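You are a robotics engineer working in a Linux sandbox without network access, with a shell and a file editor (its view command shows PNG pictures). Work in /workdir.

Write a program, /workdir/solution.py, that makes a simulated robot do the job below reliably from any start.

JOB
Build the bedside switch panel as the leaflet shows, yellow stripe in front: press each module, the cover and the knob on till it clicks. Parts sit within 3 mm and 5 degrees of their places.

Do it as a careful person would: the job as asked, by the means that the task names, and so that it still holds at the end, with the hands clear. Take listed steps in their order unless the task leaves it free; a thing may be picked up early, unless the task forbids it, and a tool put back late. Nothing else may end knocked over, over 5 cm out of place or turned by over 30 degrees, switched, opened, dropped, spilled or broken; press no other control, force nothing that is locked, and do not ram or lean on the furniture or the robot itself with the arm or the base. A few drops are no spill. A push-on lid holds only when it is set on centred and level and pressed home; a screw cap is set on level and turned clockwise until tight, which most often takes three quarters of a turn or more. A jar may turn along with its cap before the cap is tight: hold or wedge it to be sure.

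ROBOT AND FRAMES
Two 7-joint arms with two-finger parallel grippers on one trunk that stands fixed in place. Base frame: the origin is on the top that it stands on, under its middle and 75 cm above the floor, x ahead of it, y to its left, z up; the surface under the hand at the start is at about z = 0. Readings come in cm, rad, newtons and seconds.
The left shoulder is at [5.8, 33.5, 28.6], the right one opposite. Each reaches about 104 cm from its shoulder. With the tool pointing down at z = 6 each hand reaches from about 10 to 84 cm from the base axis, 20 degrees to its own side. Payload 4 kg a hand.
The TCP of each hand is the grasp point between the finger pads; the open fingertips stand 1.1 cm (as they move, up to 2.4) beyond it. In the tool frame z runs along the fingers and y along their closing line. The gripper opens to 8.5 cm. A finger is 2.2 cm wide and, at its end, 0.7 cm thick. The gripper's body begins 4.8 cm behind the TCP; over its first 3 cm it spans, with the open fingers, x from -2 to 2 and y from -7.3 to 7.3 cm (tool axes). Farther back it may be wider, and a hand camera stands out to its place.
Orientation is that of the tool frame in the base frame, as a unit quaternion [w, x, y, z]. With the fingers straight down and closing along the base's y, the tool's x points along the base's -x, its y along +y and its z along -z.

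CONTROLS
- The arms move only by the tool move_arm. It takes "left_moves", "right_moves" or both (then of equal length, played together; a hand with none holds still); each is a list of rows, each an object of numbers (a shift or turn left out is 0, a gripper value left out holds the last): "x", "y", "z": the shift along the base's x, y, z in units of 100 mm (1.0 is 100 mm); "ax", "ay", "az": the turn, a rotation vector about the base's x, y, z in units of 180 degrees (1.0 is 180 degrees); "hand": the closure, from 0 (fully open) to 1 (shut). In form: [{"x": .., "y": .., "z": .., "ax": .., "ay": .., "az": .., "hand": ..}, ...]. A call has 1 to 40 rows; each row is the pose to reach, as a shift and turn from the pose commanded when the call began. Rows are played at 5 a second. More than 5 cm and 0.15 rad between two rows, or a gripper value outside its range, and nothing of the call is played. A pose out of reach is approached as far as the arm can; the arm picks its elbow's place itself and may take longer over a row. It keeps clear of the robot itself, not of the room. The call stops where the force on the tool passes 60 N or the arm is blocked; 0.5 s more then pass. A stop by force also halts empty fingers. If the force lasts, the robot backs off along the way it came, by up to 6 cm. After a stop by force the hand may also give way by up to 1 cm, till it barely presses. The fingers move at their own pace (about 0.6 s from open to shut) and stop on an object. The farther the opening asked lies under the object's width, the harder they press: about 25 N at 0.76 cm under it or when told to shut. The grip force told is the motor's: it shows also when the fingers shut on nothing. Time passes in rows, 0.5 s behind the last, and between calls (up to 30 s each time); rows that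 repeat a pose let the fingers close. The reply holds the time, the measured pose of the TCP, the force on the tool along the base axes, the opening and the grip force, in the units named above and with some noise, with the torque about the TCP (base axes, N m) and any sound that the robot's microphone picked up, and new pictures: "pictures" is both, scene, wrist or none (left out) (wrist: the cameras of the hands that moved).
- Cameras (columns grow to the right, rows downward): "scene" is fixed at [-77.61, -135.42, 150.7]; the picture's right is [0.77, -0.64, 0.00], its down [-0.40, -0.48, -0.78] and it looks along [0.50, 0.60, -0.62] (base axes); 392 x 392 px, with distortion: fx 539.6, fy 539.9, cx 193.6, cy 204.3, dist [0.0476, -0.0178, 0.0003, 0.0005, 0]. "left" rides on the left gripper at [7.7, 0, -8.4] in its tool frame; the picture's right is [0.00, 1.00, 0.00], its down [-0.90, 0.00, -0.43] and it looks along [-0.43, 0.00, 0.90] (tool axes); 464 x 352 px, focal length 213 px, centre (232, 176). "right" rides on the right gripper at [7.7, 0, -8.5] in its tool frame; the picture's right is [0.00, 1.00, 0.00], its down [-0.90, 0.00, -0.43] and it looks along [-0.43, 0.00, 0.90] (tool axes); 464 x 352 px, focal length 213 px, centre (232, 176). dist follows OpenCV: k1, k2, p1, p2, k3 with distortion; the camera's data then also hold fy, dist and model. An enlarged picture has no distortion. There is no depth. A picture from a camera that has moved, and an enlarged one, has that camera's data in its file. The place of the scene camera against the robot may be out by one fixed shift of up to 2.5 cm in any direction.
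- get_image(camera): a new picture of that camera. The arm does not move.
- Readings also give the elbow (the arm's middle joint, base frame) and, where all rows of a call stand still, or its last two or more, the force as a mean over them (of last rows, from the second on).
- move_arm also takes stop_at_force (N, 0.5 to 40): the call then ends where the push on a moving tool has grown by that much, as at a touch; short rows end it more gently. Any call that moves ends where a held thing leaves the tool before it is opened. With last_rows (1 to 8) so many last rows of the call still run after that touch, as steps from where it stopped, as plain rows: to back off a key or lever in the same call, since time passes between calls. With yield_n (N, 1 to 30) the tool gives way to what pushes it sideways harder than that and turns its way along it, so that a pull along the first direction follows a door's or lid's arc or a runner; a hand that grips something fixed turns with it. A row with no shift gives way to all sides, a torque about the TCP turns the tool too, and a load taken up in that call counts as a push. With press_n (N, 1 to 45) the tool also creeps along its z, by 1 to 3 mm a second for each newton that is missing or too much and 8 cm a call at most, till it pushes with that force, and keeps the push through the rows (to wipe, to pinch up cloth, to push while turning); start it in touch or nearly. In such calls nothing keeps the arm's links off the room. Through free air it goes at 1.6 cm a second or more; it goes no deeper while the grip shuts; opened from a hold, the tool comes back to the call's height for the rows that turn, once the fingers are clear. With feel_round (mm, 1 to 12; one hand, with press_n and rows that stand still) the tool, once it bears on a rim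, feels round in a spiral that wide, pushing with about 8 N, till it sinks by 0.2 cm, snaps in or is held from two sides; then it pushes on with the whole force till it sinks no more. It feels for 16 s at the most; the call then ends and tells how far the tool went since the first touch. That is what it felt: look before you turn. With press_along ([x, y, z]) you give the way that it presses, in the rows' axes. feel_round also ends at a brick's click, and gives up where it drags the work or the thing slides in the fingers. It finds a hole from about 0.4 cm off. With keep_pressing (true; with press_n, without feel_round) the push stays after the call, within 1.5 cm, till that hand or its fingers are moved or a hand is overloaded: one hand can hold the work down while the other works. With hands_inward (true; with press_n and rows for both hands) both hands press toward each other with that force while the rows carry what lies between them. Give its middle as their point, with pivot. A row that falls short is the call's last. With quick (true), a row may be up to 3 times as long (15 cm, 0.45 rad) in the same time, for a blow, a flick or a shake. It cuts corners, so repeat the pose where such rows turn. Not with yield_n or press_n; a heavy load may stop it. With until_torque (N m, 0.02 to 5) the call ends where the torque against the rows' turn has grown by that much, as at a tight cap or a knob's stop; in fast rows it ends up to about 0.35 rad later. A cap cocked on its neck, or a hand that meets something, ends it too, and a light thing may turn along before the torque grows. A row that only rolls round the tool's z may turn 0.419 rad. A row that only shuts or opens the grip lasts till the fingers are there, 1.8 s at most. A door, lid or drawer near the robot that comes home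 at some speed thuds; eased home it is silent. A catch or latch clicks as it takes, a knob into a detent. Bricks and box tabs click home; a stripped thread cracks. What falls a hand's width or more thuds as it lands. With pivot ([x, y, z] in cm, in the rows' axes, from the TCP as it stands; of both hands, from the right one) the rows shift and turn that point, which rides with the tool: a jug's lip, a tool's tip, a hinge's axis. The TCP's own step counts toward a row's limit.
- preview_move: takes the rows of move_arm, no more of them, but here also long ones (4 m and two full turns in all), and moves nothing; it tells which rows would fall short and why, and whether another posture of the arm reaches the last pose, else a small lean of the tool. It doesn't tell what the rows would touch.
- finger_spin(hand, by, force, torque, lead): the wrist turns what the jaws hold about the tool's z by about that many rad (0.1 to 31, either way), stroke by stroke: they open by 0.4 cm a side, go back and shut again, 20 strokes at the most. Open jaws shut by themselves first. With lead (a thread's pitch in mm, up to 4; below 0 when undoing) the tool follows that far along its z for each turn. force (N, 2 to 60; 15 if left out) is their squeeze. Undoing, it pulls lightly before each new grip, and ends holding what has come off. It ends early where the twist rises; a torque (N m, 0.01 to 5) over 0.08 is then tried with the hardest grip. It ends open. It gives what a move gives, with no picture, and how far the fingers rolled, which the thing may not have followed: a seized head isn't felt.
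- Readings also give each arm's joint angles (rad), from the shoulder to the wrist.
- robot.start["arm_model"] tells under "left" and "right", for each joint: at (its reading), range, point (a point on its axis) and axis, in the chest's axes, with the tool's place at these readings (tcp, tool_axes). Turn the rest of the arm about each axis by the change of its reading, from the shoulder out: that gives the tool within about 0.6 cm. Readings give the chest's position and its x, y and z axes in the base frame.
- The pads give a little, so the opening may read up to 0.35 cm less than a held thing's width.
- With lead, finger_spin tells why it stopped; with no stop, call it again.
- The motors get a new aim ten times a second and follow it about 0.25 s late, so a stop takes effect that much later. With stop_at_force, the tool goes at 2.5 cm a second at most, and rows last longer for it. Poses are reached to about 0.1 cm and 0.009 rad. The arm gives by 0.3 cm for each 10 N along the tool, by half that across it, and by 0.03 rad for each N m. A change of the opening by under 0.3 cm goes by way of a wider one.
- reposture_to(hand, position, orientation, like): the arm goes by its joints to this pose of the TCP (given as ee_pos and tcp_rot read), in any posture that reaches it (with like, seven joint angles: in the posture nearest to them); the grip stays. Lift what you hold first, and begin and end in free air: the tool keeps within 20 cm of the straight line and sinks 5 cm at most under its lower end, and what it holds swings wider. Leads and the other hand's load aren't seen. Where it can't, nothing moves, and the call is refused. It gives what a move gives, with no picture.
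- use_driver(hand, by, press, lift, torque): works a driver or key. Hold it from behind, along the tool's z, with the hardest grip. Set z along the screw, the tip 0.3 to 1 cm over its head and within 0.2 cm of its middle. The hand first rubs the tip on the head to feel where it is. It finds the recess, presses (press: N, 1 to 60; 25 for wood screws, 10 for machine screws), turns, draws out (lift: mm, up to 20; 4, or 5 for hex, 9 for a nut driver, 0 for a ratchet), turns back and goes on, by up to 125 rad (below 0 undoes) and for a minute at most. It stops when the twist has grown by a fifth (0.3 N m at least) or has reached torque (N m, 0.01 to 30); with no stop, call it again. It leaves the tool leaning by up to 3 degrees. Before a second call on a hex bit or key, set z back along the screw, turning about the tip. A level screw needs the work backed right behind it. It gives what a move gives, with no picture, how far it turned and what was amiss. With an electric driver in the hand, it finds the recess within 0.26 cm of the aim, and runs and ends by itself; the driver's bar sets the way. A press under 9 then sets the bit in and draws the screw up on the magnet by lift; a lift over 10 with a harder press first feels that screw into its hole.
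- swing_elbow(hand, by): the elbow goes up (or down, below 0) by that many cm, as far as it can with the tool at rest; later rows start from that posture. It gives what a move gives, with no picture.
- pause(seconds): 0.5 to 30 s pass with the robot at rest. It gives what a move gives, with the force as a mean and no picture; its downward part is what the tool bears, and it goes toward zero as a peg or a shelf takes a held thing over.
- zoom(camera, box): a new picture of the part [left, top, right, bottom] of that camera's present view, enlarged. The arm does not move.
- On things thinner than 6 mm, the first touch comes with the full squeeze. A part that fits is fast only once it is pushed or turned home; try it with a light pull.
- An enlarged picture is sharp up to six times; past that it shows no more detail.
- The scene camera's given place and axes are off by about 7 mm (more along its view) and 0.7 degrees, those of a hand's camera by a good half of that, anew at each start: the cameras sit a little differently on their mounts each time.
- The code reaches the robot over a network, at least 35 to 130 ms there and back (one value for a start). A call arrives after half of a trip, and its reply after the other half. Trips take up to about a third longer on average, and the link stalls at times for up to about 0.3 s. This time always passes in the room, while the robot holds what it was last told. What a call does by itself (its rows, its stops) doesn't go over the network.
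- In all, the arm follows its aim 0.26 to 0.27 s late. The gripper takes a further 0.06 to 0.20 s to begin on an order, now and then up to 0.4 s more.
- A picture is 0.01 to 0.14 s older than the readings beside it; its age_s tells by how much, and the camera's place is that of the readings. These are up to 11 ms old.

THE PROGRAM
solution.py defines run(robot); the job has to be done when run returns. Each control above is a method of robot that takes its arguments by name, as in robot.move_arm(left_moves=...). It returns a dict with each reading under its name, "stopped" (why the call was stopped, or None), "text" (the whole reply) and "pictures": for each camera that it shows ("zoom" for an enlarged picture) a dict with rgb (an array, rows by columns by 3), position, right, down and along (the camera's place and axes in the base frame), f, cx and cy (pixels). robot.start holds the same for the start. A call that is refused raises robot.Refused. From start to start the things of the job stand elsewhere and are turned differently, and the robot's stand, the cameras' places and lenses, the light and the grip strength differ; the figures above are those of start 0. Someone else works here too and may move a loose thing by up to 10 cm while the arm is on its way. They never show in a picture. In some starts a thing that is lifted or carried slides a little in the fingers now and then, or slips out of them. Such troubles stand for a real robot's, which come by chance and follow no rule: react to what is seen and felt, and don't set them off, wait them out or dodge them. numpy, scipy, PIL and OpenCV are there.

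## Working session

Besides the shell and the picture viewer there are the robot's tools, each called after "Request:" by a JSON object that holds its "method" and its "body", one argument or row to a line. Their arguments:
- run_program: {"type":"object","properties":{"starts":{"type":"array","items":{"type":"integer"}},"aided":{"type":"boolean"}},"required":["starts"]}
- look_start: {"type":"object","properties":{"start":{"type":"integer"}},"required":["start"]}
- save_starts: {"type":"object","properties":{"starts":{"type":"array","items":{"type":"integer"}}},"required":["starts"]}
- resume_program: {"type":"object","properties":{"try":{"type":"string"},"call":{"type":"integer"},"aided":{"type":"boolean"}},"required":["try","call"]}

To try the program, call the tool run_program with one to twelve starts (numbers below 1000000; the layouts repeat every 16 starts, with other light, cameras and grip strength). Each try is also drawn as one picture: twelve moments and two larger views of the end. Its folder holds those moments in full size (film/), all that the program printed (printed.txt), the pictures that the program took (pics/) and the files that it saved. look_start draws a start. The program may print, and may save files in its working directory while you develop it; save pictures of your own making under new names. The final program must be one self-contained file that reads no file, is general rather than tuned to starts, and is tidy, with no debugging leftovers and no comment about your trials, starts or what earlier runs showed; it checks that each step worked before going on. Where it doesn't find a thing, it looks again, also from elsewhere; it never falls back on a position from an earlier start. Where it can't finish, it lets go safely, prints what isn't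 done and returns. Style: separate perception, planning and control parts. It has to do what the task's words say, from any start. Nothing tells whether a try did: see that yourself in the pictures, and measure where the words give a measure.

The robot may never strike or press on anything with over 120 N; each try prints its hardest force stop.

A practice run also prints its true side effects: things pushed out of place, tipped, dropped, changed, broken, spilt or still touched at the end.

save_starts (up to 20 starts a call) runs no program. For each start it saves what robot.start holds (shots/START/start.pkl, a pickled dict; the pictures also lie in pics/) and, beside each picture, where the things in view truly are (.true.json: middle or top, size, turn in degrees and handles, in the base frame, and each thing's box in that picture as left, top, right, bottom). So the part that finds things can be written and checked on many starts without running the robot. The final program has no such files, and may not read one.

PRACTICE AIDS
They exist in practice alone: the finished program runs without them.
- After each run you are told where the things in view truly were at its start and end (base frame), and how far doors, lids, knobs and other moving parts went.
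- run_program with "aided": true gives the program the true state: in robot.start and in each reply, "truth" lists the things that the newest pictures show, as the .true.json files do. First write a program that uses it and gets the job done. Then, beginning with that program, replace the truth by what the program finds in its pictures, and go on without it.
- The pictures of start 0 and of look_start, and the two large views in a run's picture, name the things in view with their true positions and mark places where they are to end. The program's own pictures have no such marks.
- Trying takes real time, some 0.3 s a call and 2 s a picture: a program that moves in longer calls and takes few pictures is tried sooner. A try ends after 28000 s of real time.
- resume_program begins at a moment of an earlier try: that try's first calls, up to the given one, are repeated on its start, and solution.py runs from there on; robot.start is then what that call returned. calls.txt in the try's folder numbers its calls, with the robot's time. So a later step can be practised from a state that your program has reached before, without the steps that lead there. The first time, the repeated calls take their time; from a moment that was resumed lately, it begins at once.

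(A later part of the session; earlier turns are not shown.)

```bash
cd /workdir; cat src/10_geometry.py src/20_kit.py
```

```text
"""Builds the bedside switch panel as its leaflet shows, with the yellow stripe in front.

Lengths are in cm, forces in N, and poses are 4 x 4 matrices in the robot's base frame.
The parts of this file: geometry, the kit, perception, planning, control, the job.
"""
import itertools
import math
from dataclasses import dataclass

import cv2
import numpy as np
from numpy.linalg import inv, norm
from scipy.spatial.transform import Rotation

# ======================================================================================
# Geometry
# ======================================================================================

X, Y, Z = np.eye(3)


def pose(position=(0, 0, 0), axes=np.eye(3)):
    T = np.eye(4)
    T[:3, :3], T[:3, 3] = axes, position
    return T


def shift(x=0.0, y=0.0, z=0.0):
    return pose((x, y, z))


def twist(motion):
    """The pose of a shift (first three numbers) and a rotation vector (last three)."""
    return pose(motion[:3], cv2.Rodrigues(np.array(motion[3:], float))[0])


def turn(axis, degrees):
    return twist(np.r_[0, 0, 0, axis * math.radians(degrees)])


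def apply(T, points):
    return np.asarray(points, float) @ T[:3, :3].T + T[:3, 3]


def rotation_between(A, B):
    return Rotation.from_matrix(B[:3, :3] @ A[:3, :3].T).as_rotvec()


def distance(A, B):
    return norm(A[:3, 3] - B[:3, 3])


def angle(A, B):
    return math.degrees(norm(rotation_between(A, B)))


def heading(T):
    return math.degrees(math.atan2(T[1, 0], T[0, 0]))


def tilt(T):
    return math.degrees(math.acos(np.clip(T[2, 2], -1, 1)))


def wrap(degrees):
    return (degrees + 180) % 360 - 180


def line(A, B, step=3.0):
    """Poses from A (left out) straight to B, in steps that the arm can follow."""
    spin, way = rotation_between(A, B), B[:3, 3] - A[:3, 3]
    count = max(1, math.ceil(max(norm(way) / step, norm(spin) / 0.12)))
    return [pose(A[:3, 3] + s * way, Rotation.from_rotvec(s * spin).as_matrix() @ A[:3, :3])
            for s in np.arange(1, count + 1) / count]


def box(centre, size, rounding=0.0):
    """A solid: its centre, its half sizes and a skin of that radius round it."""
    return np.r_[centre, np.array(size) / 2, rounding]


def box_corners(solids):
    signs = np.array(list(itertools.product((-1, 1), repeat=3)))
    return (solids[:, None, :3] + signs * solids[:, None, 3:6]).reshape(-1, 3)


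def box_distance(points, solids):
    """Distance of each point from the nearest solid, below zero inside it."""
    out = abs(points[:, None] - solids[:, :3]) - solids[:, 3:6]
    return (norm(np.maximum(out, 0), axis=2) + np.minimum(out.max(2), 0) - solids[:, 6]).min(1)


def behind(eye, points, solids):
    """Tells for each point whether a solid hides it from the eye."""
    ray = (points - eye)[:, None]
    ray = np.where(abs(ray) < 1e-9, 1e-9, ray)
    half = solids[:, 3:6] - 0.02
    low, high = (solids[:, :3] - half - eye) / ray, (solids[:, :3] + half - eye) / ray
    enter, leave = np.minimum(low, high).max(2), np.maximum(low, high).min(2)
    return ((enter < leave) & (enter < 1) & (leave > 0)).any(1)


DOWN = turn(Y, 180)


# ======================================================================================
# The kit, the leaflet's steps and the gripper
# ======================================================================================
# A part's own axes start under its middle: x runs along the row of modules from left to
# right, y away from the yellow stripe, z up.

# The step in log(red, green, blue) from the surroundings into a marking.
PLAIN = (0.0, 0.0, 0.0)
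DARK = (-1.0, -1.0, -1.0)
BRIGHT = (0.7, 0.7, 0.7)
AMBER = (-0.15, -0.55, -1.5)
WHITE_ON_RED = (0.15, 1.3, 1.4)


class Shape:
    """The edges that a camera sees of a part, and the solids that the part fills.

    Each edge point has a direction, the normals of the two faces that meet there, the way
    out of the part or marking, the colour step expected there and the marking's depth.
    """

    def __init__(self, spacing):
        self.spacing = spacing
        self.edges = np.zeros((0, 19))
        self.solids = np.zeros((0, 7))

    points = property(lambda self: self.edges[:, 0:3])
    along = property(lambda self: self.edges[:, 3:6])
    faces = property(lambda self: (self.edges[:, 6:9], self.edges[:, 9:12]))
    out = property(lambda self: self.edges[:, 12:15])
    ink = property(lambda self: self.edges[:, 15:18])
    depth = property(lambda self: self.edges[:, 18:19])
    marked = property(lambda self: self.depth[:, 0] > 0)
    corners = property(lambda self: box_corners(self.solids))

    def solid(self, centre, size):
        self.solids = np.vstack([self.solids, box(centre, size)])

    def edge(self, points, along, face_a, face_b, out, ink, depth=0.0):
        rows = [np.r_[point, along, face_a, face_b, out, ink, depth] for point in points]
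        self.edges = np.vstack([self.edges] + rows)

    def straight(self, middle, along, length, *sides):
        spots = np.linspace(-length / 2, length / 2, max(2, round(length / self.spacing) + 1))
        self.edge(middle + spots[:, None] * along, along, *sides)

    def block(self, centre, size, ink=PLAIN, corner=0.25, hole=False, levels=(-1, 1), posts=False):
        """The level edges of a block or of a hole through one, and its upright ones."""
        centre, half = np.array(centre, float), np.array(size) / 2
        for (along, across), side, level in itertools.product(((X, Y), (Y, X)), (-1, 1), levels):
            wall = (-side if hole else side) * across
            self.straight(centre + half * (side * across + level * Z), along,
                          2 * (half @ along - corner), wall, level * Z, wall + level * Z, ink)
        for a, b in itertools.product((-X, X), (-Y, Y)) if posts else ():
            self.straight(centre + half * (a + b), Z, 2 * (half[2] - corner), a, b, a + b, ink)

    def patch(self, centre, size, ink):
        half = np.r_[size, 0] / 2
        for (along, across), side in itertools.product(((X, Y), (Y, X)), (-1, 1)):
            self.straight(centre + half * side * across, along, 2 * (half @ along - 0.12),
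                          Z, -Z, side * across, ink, 0.22)

    def dot(self, centre, radius, ink):
        for out in ring(8):
            self.edge([centre + radius * out], np.cross(Z, out), Z, -Z, out, ink, min(radius, 0.22))

    def rim(self, height, radius, level):
        for out in ring(36):
            self.edge([height * Z + radius * out], np.cross(Z, out), out, level * Z, out + level * Z, PLAIN)

    def showing(self, eye):
        """Indices of the edge points that stand out against what is behind them, seen from the eye."""
        first, second = (((eye - self.points) * normal).sum(1) > 0 for normal in self.faces)
        chosen = np.flatnonzero(first != second)
        return chosen[~behind(eye, self.points[chosen], self.solids)]

    def add(self, other, T, only_marks=False):
        """Takes in another shape that stands at T, which turns by quarter turns at most."""
        edges = other.edges[other.marked] if only_marks else other.edges.copy()
        edges[:, :15] = (edges[:, :15].reshape(-1, 3) @ T[:3, :3].T).reshape(-1, 15)
        edges[:, :3] += T[:3, 3]
        solids = other.solids
        solids = np.c_[apply(T, solids[:, :3]), solids[:, 3:6] @ abs(T[:3, :3]).T, solids[:, 6]]
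        self.edges, self.solids = np.vstack([self.edges, edges]), np.vstack([self.solids, solids])
        return self


def ring(count):
    angles = np.arange(count) * 2 * math.pi / count
    return np.c_[np.cos(angles), np.sin(angles), np.zeros(count)]


@dataclass(eq=False)
class Kind:
    name: str
    shape: Shape
    size: tuple             # of the piece that is seen from above and gripped; its top's height
    thickness: float = 0.0  # of that piece
    twins: tuple = (0,)     # the turns that leave the part as it is
    redness: tuple = (-0.4, 0.5)    # the range of log(red / blue) on its top


@dataclass(eq=False)
class Thing:
    kind: Kind
    pose: np.ndarray

    @property
    def corners(self):
        return apply(self.pose, self.kind.shape.corners)

    @property
    def centre(self):
        return apply(self.pose, self.kind.size[2] / 2 * Z)

    def distance(self, points):
        return box_distance(apply(inv(self.pose), points), self.kind.shape.solids)


GRID_TOP, BOX_TOP, BOARD_TOP = 3.5, 3.05, 0.8
PLATE_BOTTOM, PLATE_TOP, SHAFT_TOP = 2.2, 3.3, 4.3
SLOTS = (-6.75, -3.375, -1.125, 1.125, 3.375, 6.75)
RIB_SPAN = 4.77         # over the outer faces of the two ribs next to the middle one


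def make_frame():
    shape = Shape(0.45)
    grid_middle, grid_height = (GRID_TOP + BOX_TOP) / 2, GRID_TOP - BOX_TOP
    shape.block((0, 0, BOX_TOP / 2), (24.35, 9.35, BOX_TOP), BRIGHT, 0.9, levels=(1,))
    shape.block((0, 0, grid_middle), (21.2, 5.8, grid_height), DARK, 0.45)
    for slot in SLOTS:
        width = 4.22 if abs(slot) > 5 else 1.98
        shape.block((slot, 0, grid_middle), (width, 3.9, grid_height), DARK, 0.35, hole=True)
    shape.patch((0, -4.05, BOX_TOP), (12.0, 0.8), AMBER)
    for side in (-1, 1):
        shape.solid((0, side * 2.425, grid_middle), (21.2, 0.95, grid_height))
        shape.solid((side * 9.73, 0, grid_middle), (1.74, 5.8, grid_height))
        shape.solid((0, side * 3.55, 1.5), (24.35, 2.25, 3.0))
        shape.solid((side * 10.9, 0, 1.5), (2.55, 9.35, 3.0))
    return Kind("frame", shape, (21.2, 5.8, GRID_TOP), grid_height)


def make_module(name, width, **traits):
    shape = Shape(0.25)
    plate = (0, 0, (PLATE_BOTTOM + PLATE_TOP) / 2), (width, 4.45, PLATE_TOP - PLATE_BOTTOM)
    body = (0, 0, PLATE_BOTTOM / 2), (width - 0.44, 3.72, PLATE_BOTTOM)
    shape.block(*plate, posts=True)
    shape.block(*body, corner=0.4, levels=(-1,), posts=True)
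    shape.solid(*plate)
    shape.solid(*body)
    return Kind(name, shape, (width, 4.45, PLATE_TOP), PLATE_TOP - PLATE_BOTTOM, **traits)


def make_fan():
    kind = make_module("fan module", 4.38)
    for k in range(5):
        spot = apply(turn(Z, 190 - 50 * k), (1.8, 0, PLATE_TOP))
        kind.shape.dot(spot, 0.072 + 0.03 * k, DARK)
    kind.shape.solid((0, 0, (PLATE_TOP + SHAFT_TOP) / 2), (0.66, 0.66, SHAFT_TOP - PLATE_TOP))
    return kind


def make_switch(name, window, **colour):
    kind = make_module(name, 2.15, **colour)
    kind.shape.patch((0, -1.35, 3.42), (1.0, 0.5), window)
    kind.shape.solid((0, 0.95, 3.4), (1.8, 1.9, 0.4))
    return kind


def make_charger():
    kind = make_module("charger module", 2.15, twins=(0, 180))
    for side in (-1, 1):
        kind.shape.patch((0, side * 0.9, PLATE_TOP), (1.3, 0.6), DARK)
    return kind


def make_socket():
    kind = make_module("three pin module", 4.38)
    for x, y, radius in ((0, 1.22, 0.39), (-0.95, -0.98, 0.29), (0.95, -0.98, 0.29)):
        kind.shape.dot(np.array([x, y, PLATE_TOP]), radius, DARK)
    return kind


def make_cover():
    shape = Shape(0.45)
    (length, width, height), (inner_length, inner_width) = (21.6, 5.9, 1.0), (18.0, 4.55)
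    shape.block((0, 0, height / 2), (length, width, height), corner=0.5)
    shape.block((0, 0, height / 2), (inner_length, inner_width, height), corner=0.4, hole=True)
    for side in (-1, 1):
        shape.solid((0, side * (width + inner_width) / 4, height / 2), (length, (width - inner_width) / 2, height))
        shape.solid((side * (length + inner_length) / 4, 0, height / 2), ((length - inner_length) / 2, width, height))
    return Kind("cover", shape, (length, width, height), height, (0, 180), (0.3, 1.2))


def make_knob():
    shape = Shape(0.25)
    shape.rim(1.6, 1.22, 1)
    shape.rim(0.0, 1.28, -1)
    for out in ring(24):
        shape.straight(1.28 * out + 0.8 * Z, Z, 1.1, apply(turn(Z, -7.5), out), apply(turn(Z, 7.5), out), out, PLAIN)
    shape.solid((0, 0, 0.8), (1.7, 1.7, 1.6))
    shape.solid((0, 0, 0.8), (2.35, 0.6, 1.6))
    shape.solid((0, 0, 0.8), (0.6, 2.35, 1.6))
    return Kind("knob", shape, (2.6, 2.6, 1.6), 1.6, tuple(range(0, 360, 30)))


FRAME, COVER, KNOB = make_frame(), make_cover(), make_knob()
FAN, CHARGER, SOCKET = make_fan(), make_charger(), make_socket()
LIGHT = make_switch("light module", AMBER)
PRIVACY = make_switch("privacy module", WHITE_ON_RED, redness=(0.6, 4.0))


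@dataclass(eq=False)
class Step:
    kind: Kind
    home: np.ndarray        # the part's pose in the frame's axes
    entry: float            # how far above its home it meets what guides it


MODULE_HOME = GRID_TOP - PLATE_BOTTOM
LEAFLET = [Step(kind, shift(slot, 0, MODULE_HOME), PLATE_BOTTOM)
           for kind, slot in zip((FAN, LIGHT, LIGHT, PRIVACY, CHARGER, SOCKET), SLOTS)]
LEAFLET += [Step(COVER, shift(0, 0, GRID_TOP), PLATE_TOP - PLATE_BOTTOM),
            Step(KNOB, shift(SLOTS[0], 0, MODULE_HOME + PLATE_TOP), SHAFT_TOP - PLATE_TOP)]
FRAME_SPACE = box((0, 0, 4), (24.35, 9.35, 8))[None]
FRONT = -90.0           # the frame's heading when its stripe faces the robot

FULL_GAP, FINGER_WIDTH, FINGER_END = 8.5, 2.2, 0.75


def fingertip(gap):
    """How far the fingertips stand beyond the TCP; they swing on links of 5.7 cm."""
    return math.sqrt(5.7 ** 2 - (gap / 2 - 0.6) ** 2) - 3.28


def finger_solids(gap):
    """What the fingers may hide from the hand's camera, in the tool's axes."""
    tip = fingertip(gap)
    return np.array([box((0, side * (gap / 2 + out), tip - back), size) for side in (-1, 1)
                     for out, back, size in ((0.7, 2.0, (2.6, 1.7, 4.3)), (1.2, 6.0, (4.0, 4.4, 4.4)))])


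def hand_balls(gap):
    """The hand, its camera and the wrist as balls (x, y, z, radius) in the tool's axes."""
    tip, half = fingertip(gap), FINGER_WIDTH / 2
    balls = [(0, 0, -8.5, 4.0), (7.7, 0, -10.0, 3.0)] + [(0, 0, z, 4.7) for z in (-14, -20, -26, -31)]
    for side in (-1, 1):
        balls += [(x, side * (gap / 2 + y), tip - z, 0.0) for x in np.linspace(-half, half, 5)
                  for y in (0, FINGER_END) for z in (0, 0.9, 1.8, 3.0)]
        balls += [(0, side * (gap / 2 + 1.2), tip - 5.0, 1.6), (0, side * (0.3 * gap + 2.7), -6.3, 2.1)]
    return np.array(balls)
```

```bash
cd /workdir; cat src/30_perception.py
```

```text
# ======================================================================================
# Perception
# ======================================================================================

SEARCH_AREA = np.array([(4.0, -62.0), (48.0, 62.0)])
SURE = 0.62             # the likeness from which a part counts as seen
# How far (cm, rad) a fit may move a part along and about its axes.
ON_A_LEVEL = (2, 2, 0, 0, 0, 0.5)
ANY_HEIGHT = (2, 2, 1, 0.01, 0.01, 0.5)
ANY_WAY = (1, 1, 1, 0.3, 0.3, 0.3)
IN_THE_HAND = (1, 0.1, 0.5, 0.005, 0.2, 0.02)


def camera_pose(picture):
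    axes = np.array([picture["right"], picture["down"], picture["along"]]).T
    return pose(picture["position"], Rotation.from_matrix(axes).as_matrix())


class View:
    """A picture from a hand's camera, with the pose and the opening of that hand."""

    def __init__(self, picture, tool, gap, correction):
        self.given, self.correction = camera_pose(picture), correction
        self.focal, self.centre = picture["f"], np.array([picture["cx"], picture["cy"]])
        self.image = cv2.GaussianBlur(picture["rgb"].astype(np.float32), (0, 0), 0.7)
        self.tool, self.gap = tool, gap

    @property
    def camera(self):
        return self.given @ self.correction

    def project(self, points):
        seen = apply(inv(self.camera), points)
        return self.centre + self.focal * seen[..., :2] / np.maximum(seen[..., 2:], 0.1)

    def scale(self, point):
        """Pixels to the centimetre at the point."""
        return self.focal / max(apply(inv(self.camera), point)[2], 1.0)

    def contains(self, pixels):
        return ((pixels > 3) & (pixels < np.array(self.image.shape[1::-1]) - 3)).all(-1)

    def sample(self, pixels):
        where = (pixels - 0.5).astype(np.float32).reshape(len(pixels), -1, 2)
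        colours = cv2.remap(self.image, where, None, cv2.INTER_LINEAR, borderMode=cv2.BORDER_REPLICATE)
        return colours.reshape(pixels.shape[:-1] + (3,))

    def from_above(self, height, density, area=SEARCH_AREA):
        """An area at that height redrawn as a plan: its places, their log colours and which are in view."""
        xs, ys = (np.arange(low, high, 1 / density) for low, high in area.T)
        places = np.dstack(np.broadcast_arrays(xs[None, :], ys[:, None], height))
        pixels = self.project(places)
        return places, np.log(self.sample(pixels) + 10), self.contains(pixels)

    def unhidden(self, points, things):
        """Tells for each point whether it is in the picture, and not behind a finger or one of the things."""
        clear = self.contains(self.project(points))
        for solids, T in [(finger_solids(self.gap), self.tool)] + [(t.kind.shape.solids, t.pose) for t in things]:
            clear &= ~behind(apply(inv(T), self.camera[:3, 3]), apply(inv(T), points), solids)
        return clear


# ---- fitting a shape to the edges in pictures ----------------------------------------

def visible_edges(view, shape, T, others):
    chosen = shape.showing(apply(inv(T), view.camera[:3, 3]))
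    return chosen[view.unhidden(apply(T, shape.points[chosen]), others)]


def match_edges(view, shape, T, reach, others):
    """Looks across each visible edge, within reach (cm), for the step in colour: index, pixel, normal, weight."""
    chosen = visible_edges(view, shape, T, others)
    if not len(chosen):
        return chosen, np.zeros((0, 2)), np.zeros((0, 2)), np.zeros(0)
    points = shape.points[chosen]
    pixels = view.project(apply(T, points))
    along = view.project(apply(T, points + 0.01 * shape.along[chosen])) - pixels
    along /= norm(along, axis=1, keepdims=True) + 1e-12
    outward = view.project(apply(T, points + 0.01 * shape.out[chosen])) - pixels
    normal = along[:, ::-1] * (-1, 1)
    normal *= np.where((outward * normal).sum(1, keepdims=True) < 0, -1, 1)

    span = max(2, round(reach * view.scale(T[:3, 3])))
    offsets = np.arange(-span - 2, span + 3.0)
    profile = view.sample(pixels[:, None, None] + offsets[:, None, None] * normal[:, None, None]
                          + np.array([[-1.0], [0.0], [1.0]]) * along[:, None, None]).mean(2)
    steps = profile[:, :-2] - profile[:, 2:]
    size = norm(steps, axis=2)
    ink = shape.ink[chosen]
    right_way = (steps * ink[:, None]).sum(2) >= 0.4 * size * norm(ink, axis=1, keepdims=True)
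    peaks = (size[:, 1:-1] >= size[:, :-2]) & (size[:, 1:-1] > size[:, 2:]) & right_way[:, 1:-1]
    score = peaks * np.sqrt(size[:, 1:-1]) * np.exp(-0.7 * (offsets[2:-2] / span) ** 2)
    rows, best = np.arange(len(chosen)), score.argmax(1)
    before, top, after = (size[rows, best + k] for k in range(3))
    offset = offsets[2 + best] + np.clip(0.5 * (before - after) / np.minimum(before - 2 * top + after, -1e-6), -0.5, 0.5)
    weight = np.clip((top - 4) / 14, 0, 1) * (score[rows, best] > 0)
    return chosen, pixels + offset[:, None] * normal, normal, weight


def align_edges(views, shape, place, slack, reach, others=()):
    """Finds the numbers, each near zero by its slack, for which place(numbers) puts the shape on its edges."""
    slack = np.array(slack, float)
    numbers, free = np.zeros(len(slack)), np.eye(len(slack))[slack > 0]
    prior = 1 / slack[slack > 0] ** 2

    def misses(trial):
        T = place(trial)
        return np.concatenate([((view.project(apply(T, shape.points[chosen])) - pixels) * normal).sum(1)
                               for view, (chosen, pixels, normal, _) in zip(views, matches)])

    for share in (1, 0.6, 0.3, 0.15, 0.1):
        T = place(numbers)
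        matches = [match_edges(view, shape, T, share * reach, others) for view in views]
        weight = np.concatenate([match[3] for match in matches])
        tolerance = np.concatenate([np.full(len(match[0]), max(0.7, 0.4 * share * reach * view.scale(T[:3, 3])))
                                    for view, match in zip(views, matches)])
        miss = misses(numbers)
        slope = np.stack([(misses(numbers + 1e-4 * unit) - miss) / 1e-4 for unit in free], 1)
        change = np.zeros(len(free))
        for _ in range(4):
            trust = weight / (1 + ((miss + slope @ change) / tolerance) ** 2) ** 2 / tolerance ** 2
            change = -np.linalg.solve(slope.T @ (trust[:, None] * slope) + np.diag(prior),
                                      slope.T @ (trust * miss) + prior * (free @ numbers))
        numbers = numbers + change @ free
    return place(numbers)


def fit(views, shape, T, slack, reach=0.4, others=(), pivot=None):
    """The pose near T at which the shape fits the views; slack counts along the pivot's axes."""
    pivot = T if pivot is None else pivot
    rest = inv(pivot) @ T
    return align_edges(views, shape, lambda motion: pivot @ twist(motion) @ rest, slack, reach, others)


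def likeness(views, shape, T, others=()):
    """From 0 to 1: the share of the outline that is there, or less if the markings are not."""
    hits, worth, marks = [], [], []
    for view in views:
        chosen, pixels, normal, weight = match_edges(view, shape, T, 0.08, others)
        points, marked, scale = shape.points[chosen], shape.marked[chosen], view.scale(T[:3, 3])
        eye = apply(inv(T), view.camera[:3, 3])
        miss = abs(((view.project(apply(T, points)) - pixels) * normal).sum(1))
        hits += list(((miss < max(1.0, 0.05 * scale)) & (weight > 0.1))[~marked])
        # A face that looks upward is lit; the edge of any other is often lost in shadow.
        first, second = (face[chosen] for face in shape.faces)
        face = np.where(((eye - points) * first).sum(1, keepdims=True) > 0, first, second)
        worth += list(np.where(face @ T[2, :3] > 0.5, 1.0, 0.3)[~marked])
        if marked.any() and eye[2] - points[marked, 2].mean() > 0.45 * norm(eye):
            points, chosen = points[marked], chosen[marked]
            inside, outside = (view.sample(view.project(apply(T, points + by * shape.out[chosen])))
                               for by in (-shape.depth[chosen], max(0.18, 1.5 / scale)))
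            step, ink = np.log((inside + 10) / (outside + 10)), shape.ink[chosen]
            agreement, strength = (step * ink).sum(1) / norm(ink, axis=1), norm(step, axis=1)
            marks += list((agreement > 0.88 * strength) & (agreement > 0.12 * norm(ink, axis=1)))
    if len(hits) < 16:
        return 0.0
    return min(np.average(hits, weights=worth), np.mean(marks) + 0.2 if len(marks) > 5 else 1.0)


def right_colour(views, kind, T, others=()):
    """Tells whether the faces of the part's main piece have its colour, just inside their edges."""
    shape, colours = kind.shape, []
    main = (shape.points[:, 2] > kind.size[2] - kind.thickness - 0.01) & ~shape.marked
    for view in views:
        eye = apply(inv(T), view.camera[:3, 3])
        for face, other_face in (shape.faces, shape.faces[::-1]):
            probes, sight = shape.points - 0.25 * other_face, eye - shape.points
            probes = probes[main & ((sight * face).sum(1) > 0.4 * norm(sight, axis=1))]
            probes = apply(T, probes[~behind(eye, probes, shape.solids)])
            probes = probes[view.unhidden(probes, others)]
            colours += list(view.sample(view.project(probes)) + 10) if len(probes) else []
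    redness = [math.log(red / blue) for red, _, blue in colours]
    return not redness or kind.redness[0] < np.median(redness) < kind.redness[1]


# ---- finding parts -------------------------------------------------------------------

class EdgeMap:
    """How strongly edges of each direction show in a view, redrawn as a plan at some height."""

    BINS = 12

    def __init__(self, view, height, density, known=()):
        self.eye, self.height, self.density = view.camera[:3, 3], height, density
        places, _, valid = view.from_above(height, 1)
        seen = places[valid][:, :2] if valid.any() else SEARCH_AREA
        self.origin = seen.min(0) - 1
        _, colours, valid = view.from_above(height, 3 * density, np.array([self.origin, seen.max(0) + 1]))
        colours = cv2.GaussianBlur(colours, (0, 0), 1.2)
        gx, gy = (cv2.Sobel(colours, cv2.CV_32F, *order, scale=3 / 8) for order in ((1, 0), (0, 1)))
        even, odd, power = (field.sum(2) for field in (gx * gx - gy * gy, 2 * gx * gy, gx * gx + gy * gy))
        gain = cv2.erode(valid.astype(np.uint8), np.ones((7, 7))) / (power + 0.16 ** 2)
        doubled = 2 * math.pi * np.arange(self.BINS) / self.BINS
        maps = [np.maximum(-even * math.cos(a) - odd * math.sin(a), 0) * gain for a in doubled]
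        self.maps = np.array([cv2.dilate(m * m, np.ones((3, 3)))[::3, ::3] for m in maps], np.float32)
        for thing in known:
            shape = thing.kind.shape
            self.erase(*self.trace(shape, thing.pose, visible_edges(view, shape, thing.pose, known)))
        self.maps = np.array([np.maximum(m, 0.7 * cv2.dilate(m, np.ones((3, 3)))) for m in self.maps])

    def cells(self, points):
        rays = points - self.eye
        return (self.eye[:2] + rays[..., :2] * (self.height - self.eye[2]) / rays[..., 2:] - self.origin) * self.density

    def bins(self, directions):
        return np.rint(np.arctan2(directions[:, 1], directions[:, 0]) / math.pi * self.BINS).astype(int) % self.BINS

    def trace(self, shape, T, chosen):
        cells = self.cells(apply(T, shape.points[chosen]))
        return cells, self.bins(self.cells(apply(T, shape.points[chosen] + 0.01 * shape.along[chosen])) - cells)

    def index(self, cells, bins):
        columns, rows = np.moveaxis(np.clip(np.rint(cells).astype(int), 0, np.array(self.maps.shape[:0:-1]) - 1), -1, 0)
        return bins % self.BINS, rows, columns

    def erase(self, cells, bins):
        for dx, dy, dbin in itertools.product((-1, 0, 1), (-1, 0, 1), range(-2, 3)):
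            self.maps[self.index(cells + (dx, dy), bins + dbin)] *= 0.5

    def support(self, shape, T, offsets):
        """How well the shape's edges are borne out at T, shifted by each of the offsets."""
        chosen = shape.showing(apply(inv(T), self.eye))
        cells = self.cells(apply(T, shape.points[chosen]) + offsets[:, None])
        return self.maps[self.index(cells, self.trace(shape, T, chosen)[1])].mean(1)

    def peaks(self, points, along, yaws, count):
        """The best places and yaws for a flat figure of edge points: score, place, yaw."""
        pad = math.ceil(norm(points[:, :2], axis=1).max() * self.density) + 1
        maps, (_, rows, columns) = np.pad(self.maps, ((0, 0), (pad, pad), (pad, pad))), self.maps.shape
        scores = np.zeros((len(yaws), rows, columns), np.float32)
        for score, yaw in zip(scores, yaws):
            cells = np.rint(apply(turn(Z, yaw), points)[:, :2] * self.density).astype(int) + pad
            for (column, row), k in zip(cells, self.bins(apply(turn(Z, yaw), along))):
                score += maps[k, row:row + rows, column:column + columns]
        best = scores.max(0) / len(points)
        tops = np.argwhere((best >= cv2.dilate(best, np.ones((5, 5)))) & (best > 0.15))
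        tops = sorted(tops, key=lambda top: -best[tuple(top)])[:count]
        return [(best[row, column], np.r_[self.origin + np.array([column, row]) / self.density, self.height],
                 yaws[scores[:, row, column].argmax()]) for row, column in tops]


def search_steps(kind):
    """Cells to the centimetre and the step in yaw that suit a part's size."""
    return (3, 3.0) if kind.size[0] > 10 else (6, 10.0)


def look_alikes(kind):
    """The turns that leave the part's outline as it is, but not its markings."""
    return [yaw for yaw in ((0, 90, 180, 270) if abs(kind.size[0] - kind.size[1]) < 0.2 else (0, 180))
            if yaw == 0 or kind.shape.marked.any() and yaw not in kind.twins]


def find_upright(view, kind, level_at):
    """The upright parts of a kind in the view, the clearest first; level_at tells what they stand on."""
    shape, top, (density, yaw_step) = kind.shape, kind.size[2], search_steps(kind)
    chosen = shape.showing(1e3 * Z)
    chosen = chosen[abs(shape.points[chosen, 2] - top) < 0.5]
    edges, found = EdgeMap(view, BOARD_TOP + top, density), []
    for _, place, yaw in edges.peaks(shape.points[chosen], shape.along[chosen], np.arange(0, 360 / len(kind.twins), yaw_step), 8):
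        ray = edges.eye - place
        place = place + (level_at(kind, place) - BOARD_TOP) * ray / ray[2] - top * Z
        for extra in look_alikes(kind):
            T = fit([view], shape, pose(place) @ turn(Z, yaw + extra), ON_A_LEVEL)
            if view.contains(view.project(T[:3, 3])) and right_colour([view], kind, T):
                found.append((likeness([view], shape, T), Thing(kind, T)))
    kept = []
    for score, thing in sorted(found, key=lambda pair: -pair[0]):
        if score > SURE and all(distance(thing.pose, other.pose) > 1.8 for other in kept):
            kept.append(thing)
    return kept


def tumbles(kind):
    """Tilts of a part about 20 degrees apart; with yaws they cover the ways it can lie."""
    for degrees in range(0, 61 if kind is COVER else 181, 20):
        count = 1 if kind is KNOB else max(1, round(9 * math.sin(math.radians(degrees)) / 2) * 2)
        for way in np.arange(count) * 180 / count:
            yield turn(X, degrees) @ turn(Z, way) @ shift(z=-kind.size[2] / 2)


def find_fallen(views, kind, known):
    """A part that lies in any way among the known things, from views from several places: likeness, thing."""
    shape, (density, yaw_step) = kind.shape, search_steps(kind)
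    maps, guesses = [EdgeMap(view, 2.5, density, known) for view in views], []
    for lie in tumbles(kind):
        chosen = shape.showing(apply(inv(lie), 1e3 * Z))
        chosen = chosen[~shape.marked[chosen] & (abs(shape.along[chosen] @ lie[2, :3]) < 0.9)]
        figure = apply(lie, shape.points[chosen]), shape.along[chosen] @ lie[:3, :3].T
        for _, place, yaw in maps[0].peaks(*figure, np.arange(0, 360, yaw_step), 4):
            ray = maps[0].eye - place
            T = pose(place) @ twist(np.r_[0, 0, 0, np.cross(Z, ray / norm(ray))]) @ turn(Z, yaw) @ lie
            lifts = np.arange(-0.3, 6.5, 0.2) - Thing(kind, T).corners[:, 2].min()
            offsets = lifts[:, None] * ray / ray[2]
            support = np.mean([edges.support(shape, T, offsets) for edges in maps], 0)
            guesses.append((support.max(), pose(offsets[support.argmax()]) @ T))

    def free(T):
        return all(other.distance(apply(T, shape.points)).min() > -0.6 for other in known)

    best, middle = (0.0, None), shift(z=kind.size[2] / 2)
    guesses = [T for _, T in sorted(guesses, key=lambda guess: -guess[0]) if free(T) and right_colour(views, kind, T, known)]
    for T in guesses[:24]:
        for reach in (0.5, 0.3):
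            T = fit(views, shape, T, ANY_WAY, reach, known, T @ middle)
        for extra in look_alikes(kind) if free(T) else ():
            score = likeness(views, shape, T @ turn(Z, extra), known)
            if score > best[0]:
                best = (score, Thing(kind, T @ turn(Z, extra)))
    return best


def find_boards(views):
    """The blue boards on which the parts lie ready."""
    density, mask = 3, 0
    for view in views:
        places, colours, valid = view.from_above(BOARD_TOP, density)
        blueness = colours[..., 2] - colours[..., 0]
        mask = mask | (valid & (blueness > np.percentile(blueness[valid], 97) - 0.25)).astype(np.uint8)
    mask = cv2.morphologyEx(mask, cv2.MORPH_OPEN, np.ones((2, 2)))
    count, labels = cv2.connectedComponents(cv2.dilate(mask, np.ones((3 * density, 3 * density))))
    boards = []
    for label in range(1, count):
        points = places[(labels == label) & (mask > 0)][:, :2].astype(np.float32)
        if len(points) > 90 * density ** 2:
            (x, y), size, yaw = cv2.minAreaRect(points)
            shape = Shape(1)
            shape.solid((0, 0, BOARD_TOP / 2), (*size, BOARD_TOP))
            boards.append(Thing(Kind("board", shape, (*size, BOARD_TOP)), shift(x, y) @ turn(Z, yaw)))
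    return boards


def calibrate(views, frame_pose):
    """The error of a camera's mount and the frame's pose, from views of the frame from several sides."""
    def place(numbers):
        for view in views:
            view.correction = known @ twist(numbers[:6])
        return frame_pose @ twist(numbers[6:])

    for reach in (1.2, 0.4):
        known = views[0].correction
        frame_pose = align_edges(views, FRAME.shape, place, (0.3,) * 3 + (0.006,) * 3 + ON_A_LEVEL, reach)
    return views[0].correction, frame_pose


def measure_held(views, kind, T):
    """The pose of the part in the fingers, which was at T before it may have slid; None if it isn't there."""
    pivot = views[0].tool @ shift(z=fingertip(views[0].gap) - 0.4)
    best = (0.0, None)
    for x, z, degrees in itertools.product((0, -0.6, 0.6), (0, 0.5), (0, -14, 14, -28, 28)):
        guess = pivot @ shift(x, 0, z) @ turn(Y, degrees) @ inv(pivot) @ T
        guess = fit(views, kind.shape, guess, IN_THE_HAND, pivot=pivot)
        best = max(best, (likeness(views, kind.shape, guess), guess), key=lambda pair: pair[0])
        if best[0] > 0.8:
            break
    return best[1] if best[0] > 0.5 else None
```

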